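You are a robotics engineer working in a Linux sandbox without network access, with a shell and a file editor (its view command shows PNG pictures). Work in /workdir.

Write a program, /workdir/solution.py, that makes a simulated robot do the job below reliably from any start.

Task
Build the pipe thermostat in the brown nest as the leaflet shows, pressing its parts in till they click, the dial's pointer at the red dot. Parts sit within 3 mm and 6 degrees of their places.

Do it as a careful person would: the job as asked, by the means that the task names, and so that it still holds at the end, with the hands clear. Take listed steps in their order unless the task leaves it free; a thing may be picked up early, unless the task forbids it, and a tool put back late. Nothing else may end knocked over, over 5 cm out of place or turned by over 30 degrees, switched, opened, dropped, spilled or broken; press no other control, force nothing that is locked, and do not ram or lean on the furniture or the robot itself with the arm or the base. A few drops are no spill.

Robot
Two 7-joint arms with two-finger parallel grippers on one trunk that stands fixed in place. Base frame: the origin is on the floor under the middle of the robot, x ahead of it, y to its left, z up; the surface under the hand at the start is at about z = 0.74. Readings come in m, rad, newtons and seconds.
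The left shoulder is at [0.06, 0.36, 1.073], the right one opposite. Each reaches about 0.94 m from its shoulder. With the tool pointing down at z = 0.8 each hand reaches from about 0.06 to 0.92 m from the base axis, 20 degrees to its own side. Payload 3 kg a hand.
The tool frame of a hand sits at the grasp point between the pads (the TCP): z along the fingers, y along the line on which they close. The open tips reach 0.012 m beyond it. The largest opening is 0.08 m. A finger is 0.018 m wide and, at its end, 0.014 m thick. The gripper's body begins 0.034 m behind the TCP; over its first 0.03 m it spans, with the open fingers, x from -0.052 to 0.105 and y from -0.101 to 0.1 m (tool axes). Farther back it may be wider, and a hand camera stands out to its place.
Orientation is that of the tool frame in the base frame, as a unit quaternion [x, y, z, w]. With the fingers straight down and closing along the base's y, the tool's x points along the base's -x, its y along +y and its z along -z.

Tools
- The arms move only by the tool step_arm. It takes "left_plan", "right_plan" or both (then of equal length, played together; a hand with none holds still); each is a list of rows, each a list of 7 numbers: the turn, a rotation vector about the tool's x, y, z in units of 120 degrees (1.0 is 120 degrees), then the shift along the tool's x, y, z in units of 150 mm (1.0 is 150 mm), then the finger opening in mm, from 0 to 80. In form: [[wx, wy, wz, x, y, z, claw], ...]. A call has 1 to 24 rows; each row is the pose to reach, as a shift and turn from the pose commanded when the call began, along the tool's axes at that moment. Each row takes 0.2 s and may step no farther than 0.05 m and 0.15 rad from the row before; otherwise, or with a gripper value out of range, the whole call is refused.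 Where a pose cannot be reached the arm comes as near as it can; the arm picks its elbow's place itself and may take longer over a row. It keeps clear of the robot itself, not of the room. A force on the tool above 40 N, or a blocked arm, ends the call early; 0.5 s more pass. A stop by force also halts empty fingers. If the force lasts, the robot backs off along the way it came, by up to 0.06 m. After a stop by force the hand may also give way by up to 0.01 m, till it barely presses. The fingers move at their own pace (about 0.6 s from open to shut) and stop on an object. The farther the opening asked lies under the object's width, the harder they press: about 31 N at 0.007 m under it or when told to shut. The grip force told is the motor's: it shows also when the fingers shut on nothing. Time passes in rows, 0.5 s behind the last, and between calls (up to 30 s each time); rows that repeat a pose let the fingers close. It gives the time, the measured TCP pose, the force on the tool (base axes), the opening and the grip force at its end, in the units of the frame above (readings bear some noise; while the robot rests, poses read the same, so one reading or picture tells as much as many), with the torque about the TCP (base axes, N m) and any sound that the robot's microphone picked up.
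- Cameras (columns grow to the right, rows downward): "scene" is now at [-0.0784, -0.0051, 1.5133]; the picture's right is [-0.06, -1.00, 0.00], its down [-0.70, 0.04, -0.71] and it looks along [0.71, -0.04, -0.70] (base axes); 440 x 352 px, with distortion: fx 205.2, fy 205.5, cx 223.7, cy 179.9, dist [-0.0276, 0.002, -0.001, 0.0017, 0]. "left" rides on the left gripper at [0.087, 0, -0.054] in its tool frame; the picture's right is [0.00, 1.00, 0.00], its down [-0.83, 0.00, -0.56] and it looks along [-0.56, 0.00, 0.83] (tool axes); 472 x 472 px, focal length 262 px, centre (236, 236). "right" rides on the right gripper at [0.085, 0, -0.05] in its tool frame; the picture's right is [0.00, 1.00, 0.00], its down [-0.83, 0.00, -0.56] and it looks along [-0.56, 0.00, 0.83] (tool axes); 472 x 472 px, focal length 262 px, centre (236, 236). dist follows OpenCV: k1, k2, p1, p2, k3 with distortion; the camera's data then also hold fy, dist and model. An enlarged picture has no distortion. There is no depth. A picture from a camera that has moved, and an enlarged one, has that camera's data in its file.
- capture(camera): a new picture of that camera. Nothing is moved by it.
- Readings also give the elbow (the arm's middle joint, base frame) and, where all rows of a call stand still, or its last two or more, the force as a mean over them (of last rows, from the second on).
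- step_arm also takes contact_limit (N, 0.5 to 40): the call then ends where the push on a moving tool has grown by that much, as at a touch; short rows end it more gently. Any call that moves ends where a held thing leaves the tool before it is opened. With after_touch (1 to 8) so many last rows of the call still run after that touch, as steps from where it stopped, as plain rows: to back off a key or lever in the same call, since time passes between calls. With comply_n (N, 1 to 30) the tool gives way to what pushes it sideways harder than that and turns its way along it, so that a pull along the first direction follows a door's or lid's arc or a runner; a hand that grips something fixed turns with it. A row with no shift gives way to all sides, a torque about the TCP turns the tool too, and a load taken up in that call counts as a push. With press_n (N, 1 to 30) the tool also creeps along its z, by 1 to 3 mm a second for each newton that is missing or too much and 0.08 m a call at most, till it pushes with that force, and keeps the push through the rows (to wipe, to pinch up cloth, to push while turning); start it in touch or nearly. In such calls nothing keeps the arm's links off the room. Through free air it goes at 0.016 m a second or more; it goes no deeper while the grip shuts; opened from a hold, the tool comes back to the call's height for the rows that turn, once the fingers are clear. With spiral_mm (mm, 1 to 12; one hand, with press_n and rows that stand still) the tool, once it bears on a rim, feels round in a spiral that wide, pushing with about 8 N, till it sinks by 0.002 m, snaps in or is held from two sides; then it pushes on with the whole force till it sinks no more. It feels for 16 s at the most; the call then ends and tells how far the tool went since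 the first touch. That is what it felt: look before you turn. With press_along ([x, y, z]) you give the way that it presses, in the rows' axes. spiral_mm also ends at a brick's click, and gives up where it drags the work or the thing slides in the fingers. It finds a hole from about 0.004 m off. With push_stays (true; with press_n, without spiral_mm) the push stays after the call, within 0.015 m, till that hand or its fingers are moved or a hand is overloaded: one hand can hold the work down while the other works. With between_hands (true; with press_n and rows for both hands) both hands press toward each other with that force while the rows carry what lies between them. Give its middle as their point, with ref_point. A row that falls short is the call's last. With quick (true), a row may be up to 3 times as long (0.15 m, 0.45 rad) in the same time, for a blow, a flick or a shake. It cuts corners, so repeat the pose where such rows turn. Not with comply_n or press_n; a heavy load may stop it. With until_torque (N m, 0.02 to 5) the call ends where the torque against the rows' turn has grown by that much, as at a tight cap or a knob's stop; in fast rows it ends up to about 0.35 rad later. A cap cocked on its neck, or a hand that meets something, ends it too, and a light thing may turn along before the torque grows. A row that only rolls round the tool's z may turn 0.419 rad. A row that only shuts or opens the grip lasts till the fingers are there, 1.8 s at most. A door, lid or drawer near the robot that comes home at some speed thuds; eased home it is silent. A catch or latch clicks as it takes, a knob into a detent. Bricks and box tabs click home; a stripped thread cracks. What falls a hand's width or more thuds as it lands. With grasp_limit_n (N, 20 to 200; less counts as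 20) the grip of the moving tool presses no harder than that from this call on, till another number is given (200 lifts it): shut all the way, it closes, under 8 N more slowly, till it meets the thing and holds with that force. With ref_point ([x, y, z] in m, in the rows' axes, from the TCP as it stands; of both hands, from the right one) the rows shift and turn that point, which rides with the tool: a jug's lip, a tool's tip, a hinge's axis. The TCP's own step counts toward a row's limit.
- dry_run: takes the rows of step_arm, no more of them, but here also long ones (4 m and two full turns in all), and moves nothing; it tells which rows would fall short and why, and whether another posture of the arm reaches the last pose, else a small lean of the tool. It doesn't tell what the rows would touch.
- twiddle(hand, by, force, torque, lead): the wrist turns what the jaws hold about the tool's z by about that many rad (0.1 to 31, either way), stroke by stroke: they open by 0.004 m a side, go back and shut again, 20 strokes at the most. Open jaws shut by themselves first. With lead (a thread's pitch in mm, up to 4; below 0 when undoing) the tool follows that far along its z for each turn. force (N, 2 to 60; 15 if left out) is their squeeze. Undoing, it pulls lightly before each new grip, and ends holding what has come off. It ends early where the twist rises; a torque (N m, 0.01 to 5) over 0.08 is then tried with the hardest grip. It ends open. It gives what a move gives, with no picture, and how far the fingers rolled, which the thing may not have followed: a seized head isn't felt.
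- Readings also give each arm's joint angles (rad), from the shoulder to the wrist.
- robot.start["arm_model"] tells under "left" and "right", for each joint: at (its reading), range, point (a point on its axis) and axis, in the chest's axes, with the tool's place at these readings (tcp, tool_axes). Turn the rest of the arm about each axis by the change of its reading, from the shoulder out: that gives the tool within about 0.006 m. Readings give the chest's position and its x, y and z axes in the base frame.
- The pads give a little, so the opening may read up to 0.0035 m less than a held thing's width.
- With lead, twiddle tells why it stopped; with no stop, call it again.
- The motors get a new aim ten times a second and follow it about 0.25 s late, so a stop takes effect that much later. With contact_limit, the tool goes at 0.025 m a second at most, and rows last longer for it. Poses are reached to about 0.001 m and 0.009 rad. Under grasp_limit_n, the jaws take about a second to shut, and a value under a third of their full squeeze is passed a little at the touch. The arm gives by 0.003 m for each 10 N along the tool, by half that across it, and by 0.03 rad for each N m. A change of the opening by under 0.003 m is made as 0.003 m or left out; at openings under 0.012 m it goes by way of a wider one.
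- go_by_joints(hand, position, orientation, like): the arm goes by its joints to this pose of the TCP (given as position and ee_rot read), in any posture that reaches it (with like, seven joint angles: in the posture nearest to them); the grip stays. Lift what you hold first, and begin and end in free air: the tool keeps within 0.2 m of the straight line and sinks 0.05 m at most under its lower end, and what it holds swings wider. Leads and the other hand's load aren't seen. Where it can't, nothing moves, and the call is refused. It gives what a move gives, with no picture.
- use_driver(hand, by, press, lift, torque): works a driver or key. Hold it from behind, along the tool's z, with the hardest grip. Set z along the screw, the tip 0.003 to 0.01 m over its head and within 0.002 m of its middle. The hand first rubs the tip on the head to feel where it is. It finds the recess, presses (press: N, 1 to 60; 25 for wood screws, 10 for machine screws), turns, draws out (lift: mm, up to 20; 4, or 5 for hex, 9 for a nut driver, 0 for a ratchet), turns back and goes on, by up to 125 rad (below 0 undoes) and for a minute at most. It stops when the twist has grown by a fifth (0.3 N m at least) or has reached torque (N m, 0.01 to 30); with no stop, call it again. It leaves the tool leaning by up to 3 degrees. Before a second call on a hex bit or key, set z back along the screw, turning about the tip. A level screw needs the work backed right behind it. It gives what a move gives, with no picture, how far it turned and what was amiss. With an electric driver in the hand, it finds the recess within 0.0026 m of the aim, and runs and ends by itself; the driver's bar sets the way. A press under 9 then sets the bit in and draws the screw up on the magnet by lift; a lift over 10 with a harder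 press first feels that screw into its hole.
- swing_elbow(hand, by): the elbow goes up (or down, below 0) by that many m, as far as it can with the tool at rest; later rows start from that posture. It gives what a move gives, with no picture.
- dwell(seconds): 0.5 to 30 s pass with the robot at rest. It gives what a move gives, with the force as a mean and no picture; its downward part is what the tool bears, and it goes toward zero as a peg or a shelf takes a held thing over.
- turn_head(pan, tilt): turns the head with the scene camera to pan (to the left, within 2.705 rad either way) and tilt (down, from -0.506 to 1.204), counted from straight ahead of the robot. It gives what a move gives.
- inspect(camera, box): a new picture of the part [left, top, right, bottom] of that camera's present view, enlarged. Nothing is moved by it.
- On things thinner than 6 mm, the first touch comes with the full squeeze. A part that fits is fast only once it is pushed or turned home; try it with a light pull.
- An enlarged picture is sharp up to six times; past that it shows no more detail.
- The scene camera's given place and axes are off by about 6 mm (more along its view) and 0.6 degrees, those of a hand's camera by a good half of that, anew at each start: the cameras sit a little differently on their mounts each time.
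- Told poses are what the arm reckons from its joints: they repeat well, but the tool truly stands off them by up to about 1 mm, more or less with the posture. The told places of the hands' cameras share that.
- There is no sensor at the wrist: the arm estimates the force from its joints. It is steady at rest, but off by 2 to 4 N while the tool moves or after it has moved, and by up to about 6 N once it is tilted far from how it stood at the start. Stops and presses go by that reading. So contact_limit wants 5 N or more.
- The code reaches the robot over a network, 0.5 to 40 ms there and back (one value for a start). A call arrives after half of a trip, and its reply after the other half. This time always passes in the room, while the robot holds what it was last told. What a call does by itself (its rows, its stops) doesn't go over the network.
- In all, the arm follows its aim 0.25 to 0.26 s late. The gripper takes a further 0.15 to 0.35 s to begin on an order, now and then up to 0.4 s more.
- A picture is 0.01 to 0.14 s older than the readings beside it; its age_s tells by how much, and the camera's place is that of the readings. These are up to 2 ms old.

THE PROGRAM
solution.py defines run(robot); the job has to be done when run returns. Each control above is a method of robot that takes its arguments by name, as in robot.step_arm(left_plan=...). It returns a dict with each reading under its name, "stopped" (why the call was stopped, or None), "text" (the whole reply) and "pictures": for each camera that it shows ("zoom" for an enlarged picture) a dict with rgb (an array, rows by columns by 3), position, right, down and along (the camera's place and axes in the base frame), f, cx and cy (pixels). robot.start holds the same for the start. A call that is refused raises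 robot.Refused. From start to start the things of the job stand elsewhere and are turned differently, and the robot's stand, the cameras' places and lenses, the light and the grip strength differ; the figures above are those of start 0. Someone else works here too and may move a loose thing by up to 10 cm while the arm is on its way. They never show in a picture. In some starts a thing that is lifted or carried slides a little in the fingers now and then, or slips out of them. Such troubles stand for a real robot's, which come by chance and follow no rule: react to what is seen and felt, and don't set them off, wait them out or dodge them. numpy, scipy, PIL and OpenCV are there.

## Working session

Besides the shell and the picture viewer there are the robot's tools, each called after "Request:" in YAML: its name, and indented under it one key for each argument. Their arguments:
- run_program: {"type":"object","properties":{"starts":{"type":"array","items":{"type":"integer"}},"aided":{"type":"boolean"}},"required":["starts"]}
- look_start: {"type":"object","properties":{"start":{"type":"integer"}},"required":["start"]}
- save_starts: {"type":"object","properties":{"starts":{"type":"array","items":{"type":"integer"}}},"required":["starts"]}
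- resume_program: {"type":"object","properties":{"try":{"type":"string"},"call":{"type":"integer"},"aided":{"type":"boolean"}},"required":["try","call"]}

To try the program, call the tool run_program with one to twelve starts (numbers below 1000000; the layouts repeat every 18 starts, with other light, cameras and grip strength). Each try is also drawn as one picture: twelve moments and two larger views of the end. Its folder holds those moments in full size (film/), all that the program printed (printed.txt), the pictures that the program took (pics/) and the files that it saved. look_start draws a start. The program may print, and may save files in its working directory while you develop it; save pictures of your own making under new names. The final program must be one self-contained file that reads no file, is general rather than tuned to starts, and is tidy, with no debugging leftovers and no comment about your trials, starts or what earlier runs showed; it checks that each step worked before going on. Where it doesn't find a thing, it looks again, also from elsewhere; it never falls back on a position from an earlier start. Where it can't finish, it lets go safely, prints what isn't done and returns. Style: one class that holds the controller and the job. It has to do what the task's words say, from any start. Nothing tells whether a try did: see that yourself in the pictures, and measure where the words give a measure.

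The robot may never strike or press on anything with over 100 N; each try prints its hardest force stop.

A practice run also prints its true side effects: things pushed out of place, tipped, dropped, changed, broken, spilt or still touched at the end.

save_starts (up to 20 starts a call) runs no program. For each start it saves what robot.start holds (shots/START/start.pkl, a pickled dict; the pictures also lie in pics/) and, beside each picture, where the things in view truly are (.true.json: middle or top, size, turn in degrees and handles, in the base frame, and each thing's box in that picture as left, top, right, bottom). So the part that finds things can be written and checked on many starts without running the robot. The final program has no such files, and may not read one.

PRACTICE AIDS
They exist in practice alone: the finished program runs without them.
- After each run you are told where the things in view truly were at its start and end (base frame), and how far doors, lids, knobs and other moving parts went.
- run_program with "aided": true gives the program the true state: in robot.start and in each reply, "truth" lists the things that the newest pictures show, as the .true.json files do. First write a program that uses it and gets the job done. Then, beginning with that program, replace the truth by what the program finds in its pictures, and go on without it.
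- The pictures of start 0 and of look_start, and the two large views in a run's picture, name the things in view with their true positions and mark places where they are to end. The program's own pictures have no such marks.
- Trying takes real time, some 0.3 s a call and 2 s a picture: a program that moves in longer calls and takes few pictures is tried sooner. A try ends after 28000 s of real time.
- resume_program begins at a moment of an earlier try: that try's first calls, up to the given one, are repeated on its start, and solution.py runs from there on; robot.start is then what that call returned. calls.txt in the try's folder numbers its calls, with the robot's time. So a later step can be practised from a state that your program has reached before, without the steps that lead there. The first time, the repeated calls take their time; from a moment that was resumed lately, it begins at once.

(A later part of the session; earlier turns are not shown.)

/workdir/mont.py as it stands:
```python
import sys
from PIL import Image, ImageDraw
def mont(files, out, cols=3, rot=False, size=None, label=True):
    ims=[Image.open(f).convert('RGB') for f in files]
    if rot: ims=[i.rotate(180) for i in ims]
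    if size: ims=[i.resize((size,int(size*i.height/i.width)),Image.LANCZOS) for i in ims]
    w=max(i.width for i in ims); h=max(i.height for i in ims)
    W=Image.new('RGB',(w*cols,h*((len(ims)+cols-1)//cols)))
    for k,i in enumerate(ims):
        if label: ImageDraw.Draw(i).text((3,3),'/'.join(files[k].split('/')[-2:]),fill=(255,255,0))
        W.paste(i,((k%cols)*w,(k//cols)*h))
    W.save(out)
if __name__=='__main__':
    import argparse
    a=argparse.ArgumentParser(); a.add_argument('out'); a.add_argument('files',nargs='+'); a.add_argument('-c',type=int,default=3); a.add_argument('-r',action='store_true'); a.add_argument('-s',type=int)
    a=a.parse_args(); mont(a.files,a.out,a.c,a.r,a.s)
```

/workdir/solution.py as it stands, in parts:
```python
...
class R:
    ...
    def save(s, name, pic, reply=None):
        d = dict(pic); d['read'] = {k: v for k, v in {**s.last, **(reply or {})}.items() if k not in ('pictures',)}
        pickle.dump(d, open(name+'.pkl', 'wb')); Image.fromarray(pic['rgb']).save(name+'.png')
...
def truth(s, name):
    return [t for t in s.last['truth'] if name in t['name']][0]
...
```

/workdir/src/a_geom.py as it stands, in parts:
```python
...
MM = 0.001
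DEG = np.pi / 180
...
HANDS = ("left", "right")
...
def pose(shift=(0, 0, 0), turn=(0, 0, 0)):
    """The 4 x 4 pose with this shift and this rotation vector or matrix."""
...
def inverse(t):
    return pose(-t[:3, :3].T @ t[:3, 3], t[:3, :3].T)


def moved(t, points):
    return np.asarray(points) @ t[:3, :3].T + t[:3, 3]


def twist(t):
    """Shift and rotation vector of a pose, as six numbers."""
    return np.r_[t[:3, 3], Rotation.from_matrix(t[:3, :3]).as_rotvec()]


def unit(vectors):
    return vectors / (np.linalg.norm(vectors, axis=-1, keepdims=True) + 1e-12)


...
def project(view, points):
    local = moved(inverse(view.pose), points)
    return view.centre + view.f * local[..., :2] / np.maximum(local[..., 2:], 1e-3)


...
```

```bash
cd /workdir; python3 mont.py view/a.png view/d_base{0,1,2,3}.png -c 2
```

```text
(no output)
```

View /workdir/view/a.png

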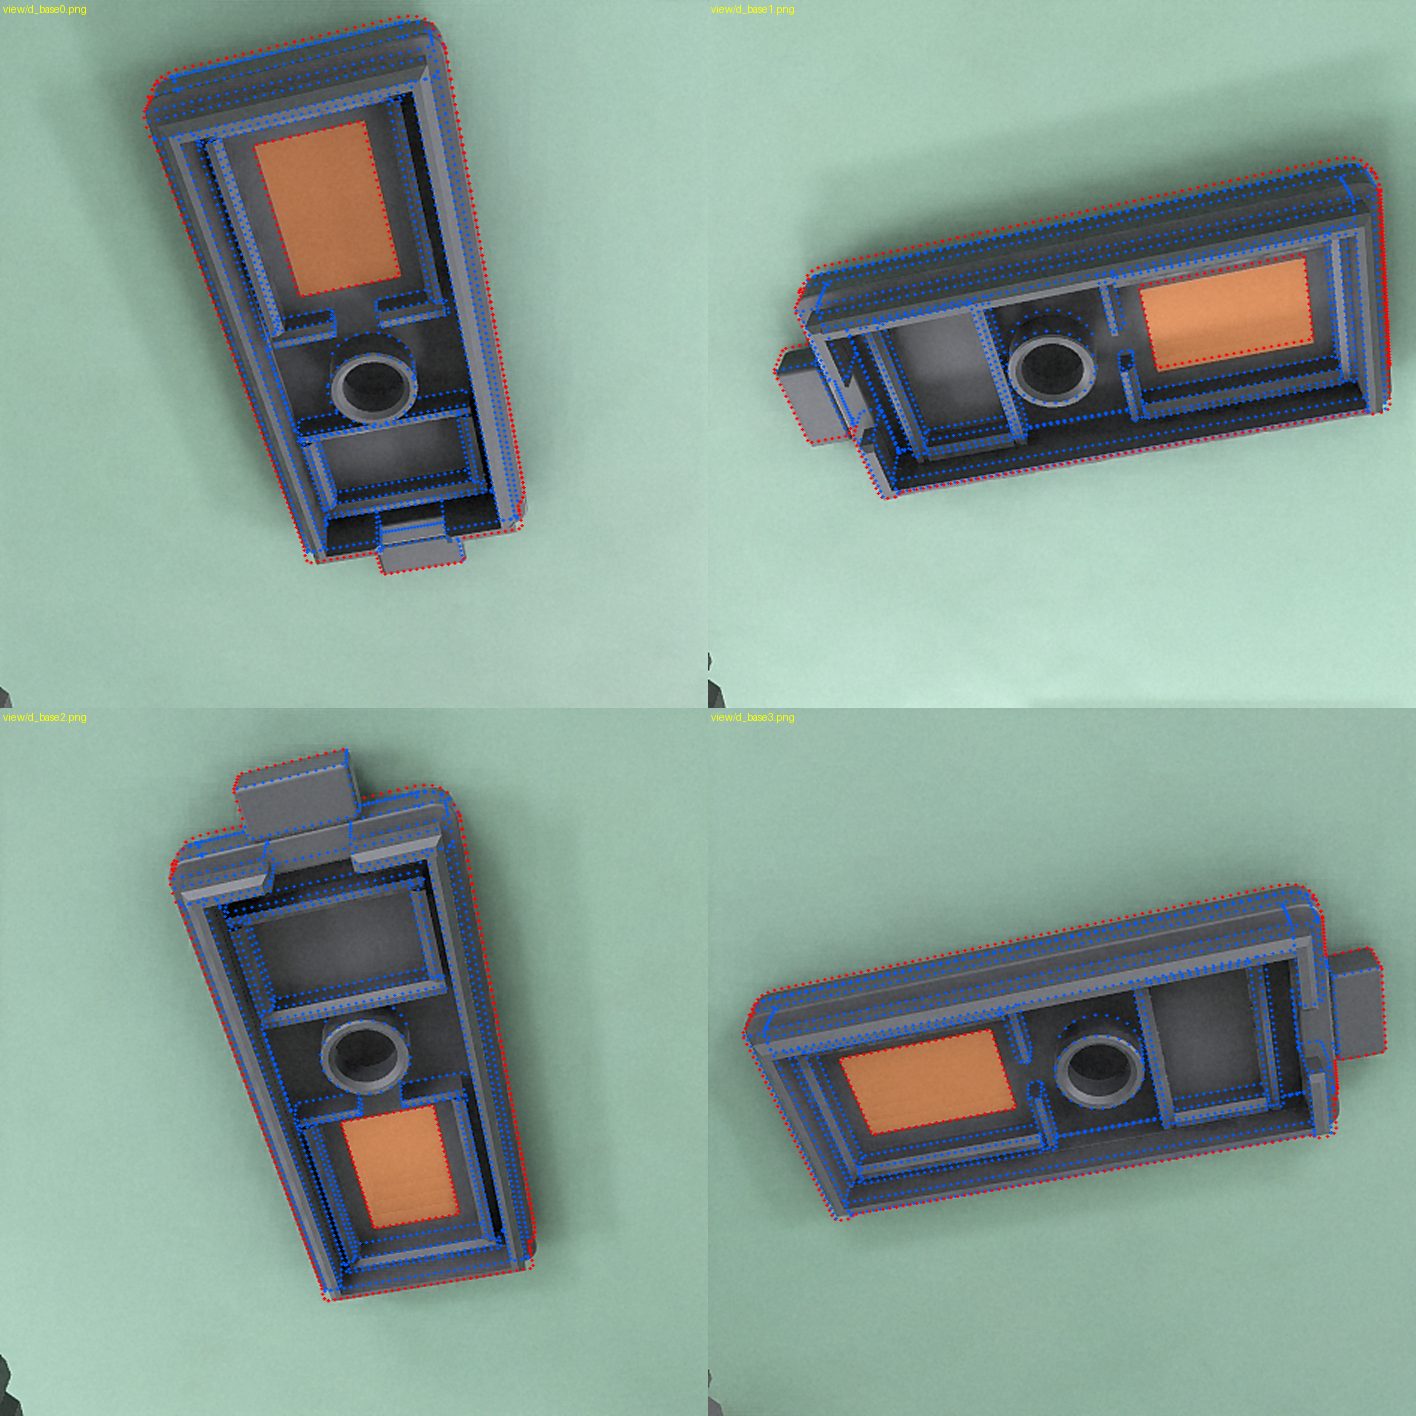

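```bash
cd /workdir; cat > src/d_arm.py <<'EOF'
    # --------------------------------------------------------------------------- kinematics

    def forward(self, hand, joints):
        """Tool poses, joint points and joint axes for rows of joint angles."""
        model = self.robot.start["arm_model"][hand]
        chest = np.array(self.robot.start["chest position"])
        turn, shift = np.tile(np.eye(3), (len(joints), 1, 1)), np.zeros((len(joints), 3))
        points, axes = [], []
        for k, (point, axis) in enumerate(zip(np.array(model["point"]) + chest, unit(np.array(model["axis"])))):
            points.append(turn @ point + shift)
            axes.append(turn @ axis)
            turn = turn @ Rotation.from_rotvec(np.outer(joints[:, k] - model["at"][k], axis)).as_matrix()
            shift = points[-1] - turn @ point
        tools = np.tile(np.eye(4), (len(joints), 1, 1))
        tools[:, :3, :3] = turn @ Rotation.from_matrix(np.transpose(model["tool_axes"])).as_matrix()
        tools[:, :3, 3] = turn @ (model["tcp"] + chest) + shift
        return tools, np.stack(points, 1), np.stack(axes, 1)

    def postures(self, hand, tools):
        """Joint angles with the elbow upright for each tool pose, and whether the arm has room there."""
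        tools = np.reshape(tools, (-1, 4, 4))
        limits = np.array(self.robot.start["arm_model"][hand]["range"])
        side = 1 if hand == "right" else -1
        bearing = np.arctan2(*(tools[:, :2, 3] - self.shoulder[hand]).T[::-1])
        joints = np.tile([0, 0.8, 0, 1.5, 0, 0.9, 0], (len(tools), 1))
        joints[:, 0] = side * bearing
        joints[:, 6] = side * (bearing - np.arctan2(-tools[:, 0, 1], tools[:, 1, 1]))
        for _ in range(22):
            now, points, axes = self.forward(hand, joints)
            askew = Rotation.from_matrix(tools[:, :3, :3] @ now[:, :3, :3].transpose(0, 2, 1)).as_rotvec()
            miss = np.c_[tools[:, :3, 3] - now[:, :3, 3], 0.3 * askew]
            slope = np.concatenate([np.cross(axes, now[:, None, :3, 3] - points), 0.3 * axes], 2)
            slope[:, 2] = 0
            change = np.linalg.solve(slope @ slope.transpose(0, 2, 1) + 1e-4 * np.eye(7), slope @ miss[..., None])[..., 0]
            joints += change * 0.4 / np.maximum(np.abs(change).max(1, keepdims=True), 0.4)
            joints[:, 3] = np.maximum(joints[:, 3], STRETCHED - 0.05)
        joints[:, 6] = (joints[:, 6] - limits[6].mean() + np.pi) % (2 * np.pi) + limits[6].mean() - np.pi
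        inside = ((joints > limits[:, 0] + 0.1) & (joints < limits[:, 1] - 0.1)).all(1)
        return joints, (inside & (np.linalg.norm(miss, axis=1) < 0.5 * MM) & (joints[:, 3] > STRETCHED)
                        & (joints[:, 5] > 0.15) & (np.abs(joints[:, 4]) < 1.7))

    # ------------------------------------------------------------------------------- moving

    def tool(self, hand):
        """The measured pose of a hand's tool."""
        return pose(self.state[hand + "_position"], Rotation.from_quat(self.state[hand + "_ee_rot"]).as_matrix())

    def width(self, hand):
        return self.state[hand + "_gripper_width"]

    def force(self, hand):
        return np.array(self.state[hand + "_ft_force"])

    def play(self, hand, targets, **options):
        """Moves the tool through up to 24 poses; tells whether it got to the last."""
        rows = []
        for target in targets:
            step = twist(inverse(self.aim[hand]) @ target)
            rows.append([*(step[3:] / (120 * DEG)), *(step[:3] / 0.15), self.opening[hand] / MM])
        reply = self.robot.step_arm(**{hand + "_plan": np.array(rows).tolist()}, **options)
        self.state.update(reply)
        drifted = "press_n" in options or "comply_n" in options
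        arrived = not reply["stopped"] and "out of reach" not in reply["text"]
        self.aim[hand] = targets[-1] if arrived and not drifted else self.tool(hand)
        return arrived

    def slide(self, hand, target, pace=0.02, rest=0, **options):
        """Moves the tool along a straight line, by pace a row at most."""
        while True:
            start = self.aim[hand]
            step = twist(inverse(start) @ target)
            count = int(max(np.linalg.norm(step[:3]) / pace, np.linalg.norm(step[3:]) / 0.08)) + 1
            parts = np.minimum(np.arange(1, min(count + rest, 24) + 1) / count, 1)
            if not self.play(hand, [start @ pose(step[:3] * k, step[3:] * k) for k in parts], **options):
                return False
            if parts[-1] == 1:
                return True

    def settle(self, hand, target):
        """Takes the tool to a pose close by and makes up for what it falls short of it."""
        self.slide(hand, target, 0.005)
        for _ in range(3):
            miss = twist(inverse(self.tool(hand)) @ target)
            if np.linalg.norm(miss[:3]) < 0.3 * MM and np.linalg.norm(miss[3:]) < 0.3 * DEG:
                break
            self.slide(hand, self.aim[hand] @ pose(miss[:3], miss[3:]), 0.005)

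    def set_fingers(self, hand, opening):
        self.opening[hand] = float(np.clip(opening, 0, 0.08))
        self.play(hand, [self.aim[hand]] * 5)

    def swing(self, hand, target, joints):
        """One move by the joints; tells whether the tool arrived."""
        try:
            reply = self.robot.go_by_joints(hand=hand, position=target[:3, 3].tolist(), like=joints.tolist(),
                                            orientation=Rotation.from_matrix(target[:3, :3]).as_quat().tolist())
        except self.robot.Refused:
            return False
        self.state.update(reply)
        arrived = not reply["stopped"] and np.linalg.norm(self.tool(hand)[:3, 3] - target[:3, 3]) < 3 * MM
        self.aim[hand] = target if arrived else self.tool(hand)
        return arrived

    # ----------------------------------------------------------------------------- pictures

    def as_view(self, hand, picture):
        """A picture with the camera's pose, corrected by what is known of its mount."""
        axes = Rotation.from_matrix(np.c_[picture["right"], picture["down"], picture["along"]]).as_matrix()
        told = pose(picture["position"], axes)
        return Record(rgb=np.ascontiguousarray(picture["rgb"]), told=told, pose=told @ self.mount[hand],
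                      f=picture["f"], centre=np.array([picture["cx"], picture["cy"]]) - 0.5, tool=self.tool(hand))

    def enlarge(self, hand, box):
        return self.as_view(hand, self.robot.inspect(camera=hand, box=[int(v) for v in box])["pictures"]["zoom"])

    def photograph(self, hand, point, radius):
        """An enlarged picture of the ball round a point."""
        lens = self.lens[hand]
        view = Record(pose=self.tool(hand) @ lens.on_tool @ self.mount[hand], f=lens.f, centre=lens.centre)
        half = int(np.clip(lens.f * radius / moved(inverse(view.pose), point)[2], lens.size / 12, lens.size / 2))
        u, v = np.clip(project(view, point), half, lens.size - half).astype(int)
        return self.enlarge(hand, (u - half, v - half, u + half, v + half))
EOF
cat > src/b_init.py <<'EOF'
STRETCHED = 0.6


def upright(yaw=0.0, tilt=0.0):
    """A tool pointing down; at yaw 0 its camera is on the robot's side, and a tilt raises the camera."""
    return pose(turn=Z * yaw) @ pose(turn=Y * (np.pi + tilt))


class ThermostatBuilder:
    def __init__(self, robot):
        self.robot = robot
        self.state = dict(robot.start)
        self.aim = {hand: self.tool(hand) for hand in HANDS}
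        self.opening = {hand: 0.08 for hand in HANDS}
        self.shoulder = {hand: np.array(robot.start["arm_model"][hand]["point"][0][:2]) for hand in HANDS}
        self.mount = {hand: np.eye(4) for hand in HANDS}
        self.lens = {}
        for hand in HANDS:
            view = self.as_view(hand, robot.start["pictures"][hand])
            self.lens[hand] = Record(on_tool=inverse(view.tool) @ view.told, f=view.f, centre=view.centre,
                                     size=len(view.rgb))

EOF
cat > dev/proxy.py <<'EOF'


# ---- development only
import pickle, time, sys
from PIL import Image
class Proxy:
    def __init__(s, robot):
        s._r=robot; s.start=robot.start; s.Refused=robot.Refused; s.n=0; s.f=open('log.txt','w'); s.truth={}
        s._t(robot.start)
    def _t(s,r):
        for t in r.get('truth') or []: s.truth[t['name']]=t
    def note(s,*a):
        print(*a); print('##',*a,file=s.f,flush=True)
    def __getattr__(s,name):
        def call(**kw):
            s.n+=1
            short={k:(('%d rows last %s'%(len(v),np.round(np.array(v[-1])*[120,120,120,150,150,150,1],1).tolist())) if k.endswith('plan') else np.round(v,3).tolist() if isinstance(v,list) else v) for k,v in kw.items()}
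            try: r=getattr(s._r,name)(**kw)
            except s.Refused as e:
                print(s.n,name,short,'REFUSED',e,file=s.f,flush=True); s.n-=1; raise
            s._t(r)
            h=kw.get('hand') or ('left' if 'left_plan' in kw else 'right' if 'right_plan' in kw else None)
            extra=[l for l in r['text'].split('\n') if not l.startswith(('time','left_','right_','chest','head pan','left joints','right joints','stops so','truth'))]
            print(s.n,name,short,'' if h is None or 'time' not in r else '-> t%.1f %s F%s w%.1f g%.0f'%(r['time'],np.round(np.array(r[h+'_position'])*1000,1).tolist(),r[h+'_ft_force'],r[h+'_gripper_width']*1000,r[h+'_finger_force']),'' if name=='inspect' else ' | '.join(extra),file=s.f,flush=True)
            return r
        return call
def keep(view,name):
    pickle.dump(view,open(name+'.pkl','wb')); Image.fromarray(view.rgb).save(name+'.png')
EOF
cat > dev/exp1.py <<'EOF'
def run(robot):
    robot=Proxy(robot); s=ThermostatBuilder(robot)
    def go(h,T):
        q,ok=s.postures(h,T); r=s.swing(h,T,q[0])
        if not r or not ok[0]: robot.note('go',ok,r,np.round(q,2))
    def at(p,yaw=0,tilt=0): return pose(p)@upright(yaw*DEG,tilt*DEG)
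    # low views of the nest
    go('right',at([0.42,-0.36,1.0]))
    go('left',at([0.62,-0.013,0.85],0,-30)); keep(s.photograph('left',np.array([0.77,-0.013,0.75]),0.1),'nest_low')
    keep(s.photograph('left',np.array([0.75,-0.07,0.75]),0.045),'nest_low2')
    go('left',at([0.42,0.36,1.0]))
    for h,name,z,yaw,op in [('left','black base shell',0.754,13,70),('right','cream cover',0.767,-23,70),('right','black dial',0.754,12,50),('right','black cable grommet',0.756,65,40)]:
        o='left' if h=='right' else 'right'; sg=1 if h=='left' else -1; n=name.split()[-1]
        c=np.array(robot.truth[name]['centre']); c[2]=z
        if n=='shell': c[:2]+=0.005*np.array([np.cos(13*DEG),np.sin(13*DEG)])
        go(h,at(c+[0,0,0.08],yaw)); s.set_fingers(h,op*MM); s.slide(h,at(c,yaw),0.01); s.set_fingers(h,0)
        s.slide(h,at(c+[0,0,0.08],yaw),0.01)
        keep(s.photograph(h,moved(s.tool(h),[0,0,0.01]),0.07 if op>60 else 0.03),n+'_held')
        P=np.array([0.55,0.08*sg,1.02]); go(h,at(P,0))
        cam=pose(turn=X*sg*56*DEG)@upright(sg*90*DEG); cam[:3,3]=P+[0,-sg*(0.13 if op>60 else 0.1),0.03]
        s.slide(o,pose([0.55,-0.3*sg,1.05])@pose(turn=cam[:3,:3]),0.04); s.slide(o,cam,0.03)
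        for k,(yw,tl) in enumerate([(0,0),(-sg*90,0),(sg*90,0),(sg*90,-60)]):
            go(h,at(P,yw,tl)); keep(s.photograph(o,moved(s.tool(h),[0,0,0.01]),0.07 if (op>60 and k in(0,3)) else 0.035),f'{n}_show{k}')
        go(h,at(P,0)); s.slide(o,pose([0.55,-0.3*sg,1.05])@pose(turn=cam[:3,:3]),0.04); go(o,at([0.42,-0.36*sg,1.0]))
        go(h,at(c+[0,0,0.08],yaw)); s.slide(h,at(c+[0,0,0.0005],yaw),0.01); s.set_fingers(h,op*MM); s.slide(h,at(c+[0,0,0.08],yaw)); s.set_fingers(h,0.08)
        go(h,at([0.42,0.36*sg,1.0]))
EOF
cat src/a_geom.py src/b_init.py src/d_arm.py src/c_vision.py dev/proxy.py dev/exp1.py > solution.py
```

```text
(no output)
```

Request:
run_program:
  starts: [0]
  aided: true

```text
start 0: the program ran to its end; ended at 197 s after 109 calls; force stops 0; side effects: none; picture: runs/009_start0/film.png
truly, at the start (base frame, m): black base shell middle [0.733, 0.208, 0.748], turned -167.0 degrees; brown bimetal switch middle [0.844, 0.358, 0.754], turned -146.0 degrees; white terminal block middle [0.64, -0.034, 0.749], turned -127.0 degrees; orange pilot light middle [0.58, -0.018, 0.746], turned -158.0 degrees; black cable grommet middle [0.663, -0.148, 0.749], turned 65.0 degrees; cream cover middle [0.8, -0.394, 0.754], turned -23.0 degrees; black dial middle [0.737, -0.225, 0.747], turned 12.0 degrees; yellow test lead middle [0.669, -0.57, 0.742]; yellow sample thermostat middle [0.782, -0.548, 0.745], turned -90.0 degrees; leaflet middle [0.976, -0.033, 0.873], turned -108.0 degrees; yellow test plug middle [0.779, -0.592, 0.745], turned -90.0 degrees
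truly, at the end (base frame, m): black base shell middle [0.733, 0.208, 0.748], turned -167.0 degrees; brown bimetal switch middle [0.844, 0.358, 0.754], turned -146.0 degrees; white terminal block middle [0.64, -0.034, 0.749], turned -127.0 degrees; orange pilot light middle [0.58, -0.018, 0.746], turned -158.0 degrees; black cable grommet middle [0.663, -0.148, 0.749], turned 65.0 degrees; cream cover middle [0.8, -0.395, 0.754], turned -24.0 degrees; black dial middle [0.737, -0.225, 0.747], turned 11.0 degrees; yellow test lead middle [0.669, -0.57, 0.742]
go [False] True [[0.52 0.1  0.   2.08 0.   0.96 2.09]]
go [False] False [[ 0.78  0.54  0.    1.55 -0.7   1.85 -3.84]]
go [False] True [[0.52 0.1  0.   2.08 0.   0.96 2.09]]
go [False] False [[ 0.78  0.54  0.    1.55 -0.7   1.85 -3.84]]
go [False] False [[0.52 0.1  0.   2.08 0.   0.96 2.09]]
go [False] False [[ 0.78  0.54  0.    1.55 -0.7   1.85 -3.84]]
go [False] True [[0.52 0.1  0.   2.08 0.   0.96 2.09]]
go [False] False [[ 0.78  0.54  0.    1.55 -0.7   1.85 -3.84]]
```

```bash
cd /workdir; D=runs/009_start0; grep -E "REFUS| g[1-9]|0.0\] ->" $D/log.txt | cut -c1-200 | grep -E "REFUS|5 rows" | head -20; python3 mont.py view/a.png $D/shell_{held,show0,show1,show2}.png $D/nest_low{,2}.png $D/cover_{held,show1,show2}.png -c 3 -r; python3 mont.py view/b.png $D/dial_{held,show0}.png $D/grommet_{held,show0,show1,show2}.png  -c 3 -r
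```

```text
9 step_arm {'left_plan': '5 rows last [0.0, 0.0, 0.0, 0.0, 0.0, 0.0, 0.0]'} -> t16.1 [738.1, 209.5, 753.8] F[-1.4, 0.3, 1.1] w51.5 g31 
21 go_by_joints {'hand': 'left', 'position': [0.55, 0.08, 1.02], 'like': [0.777, 0.54, 0.0, 1.552, -0.698, 1.852, -3.841], 'orientation': [-0.612, 0.612, 0.354, 0.354]} REFUSED it found no way there; 
34 step_arm {'right_plan': '5 rows last [0.0, 0.0, 0.0, 0.0, 0.0, 0.0, 0.0]'} -> t66.3 [800.1, -393.8, 767.4] F[-1.1, -2.0, 0.8] w51.6 g31 
46 go_by_joints {'hand': 'right', 'position': [0.55, -0.08, 1.02], 'like': [0.777, 0.54, 0.0, 1.551, -0.698, 1.852, -3.841], 'orientation': [0.612, 0.612, -0.354, 0.354]} REFUSED it found no way there
59 step_arm {'right_plan': '5 rows last [0.0, 0.0, 0.0, 0.0, 0.0, 0.0, 0.0]'} -> t111.7 [737.1, -224.7, 753.8] F[-0.5, -1.9, -0.3] w30.3 g31 hardest press of base, trunk or arm so far: 49 N
69 go_by_joints {'hand': 'right', 'position': [0.55, -0.08, 1.02], 'like': [0.519, 0.101, 0.0, 2.078, 0.0, 0.962, 2.09], 'orientation': [0.707, 0.707, -0.0, 0.0]} REFUSED it found no way there; nothin
70 go_by_joints {'hand': 'right', 'position': [0.55, -0.08, 1.02], 'like': [0.777, 0.54, 0.0, 1.551, -0.698, 1.852, -3.841], 'orientation': [0.612, 0.612, -0.354, 0.354]} REFUSED it found no way there
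83 step_arm {'right_plan': '5 rows last [0.0, 0.0, 0.0, 0.0, 0.0, 0.0, 0.0]'} -> t155.2 [663.5, -147.8, 755.8] F[-1.1, -0.9, 1.1] w19.6 g32 hardest press of base, trunk or arm so far: 49 N
95 go_by_joints {'hand': 'right', 'position': [0.55, -0.08, 1.02], 'like': [0.777, 0.54, 0.0, 1.551, -0.698, 1.852, -3.841], 'orientation': [0.612, 0.612, -0.354, 0.354]} REFUSED it found no way there
```

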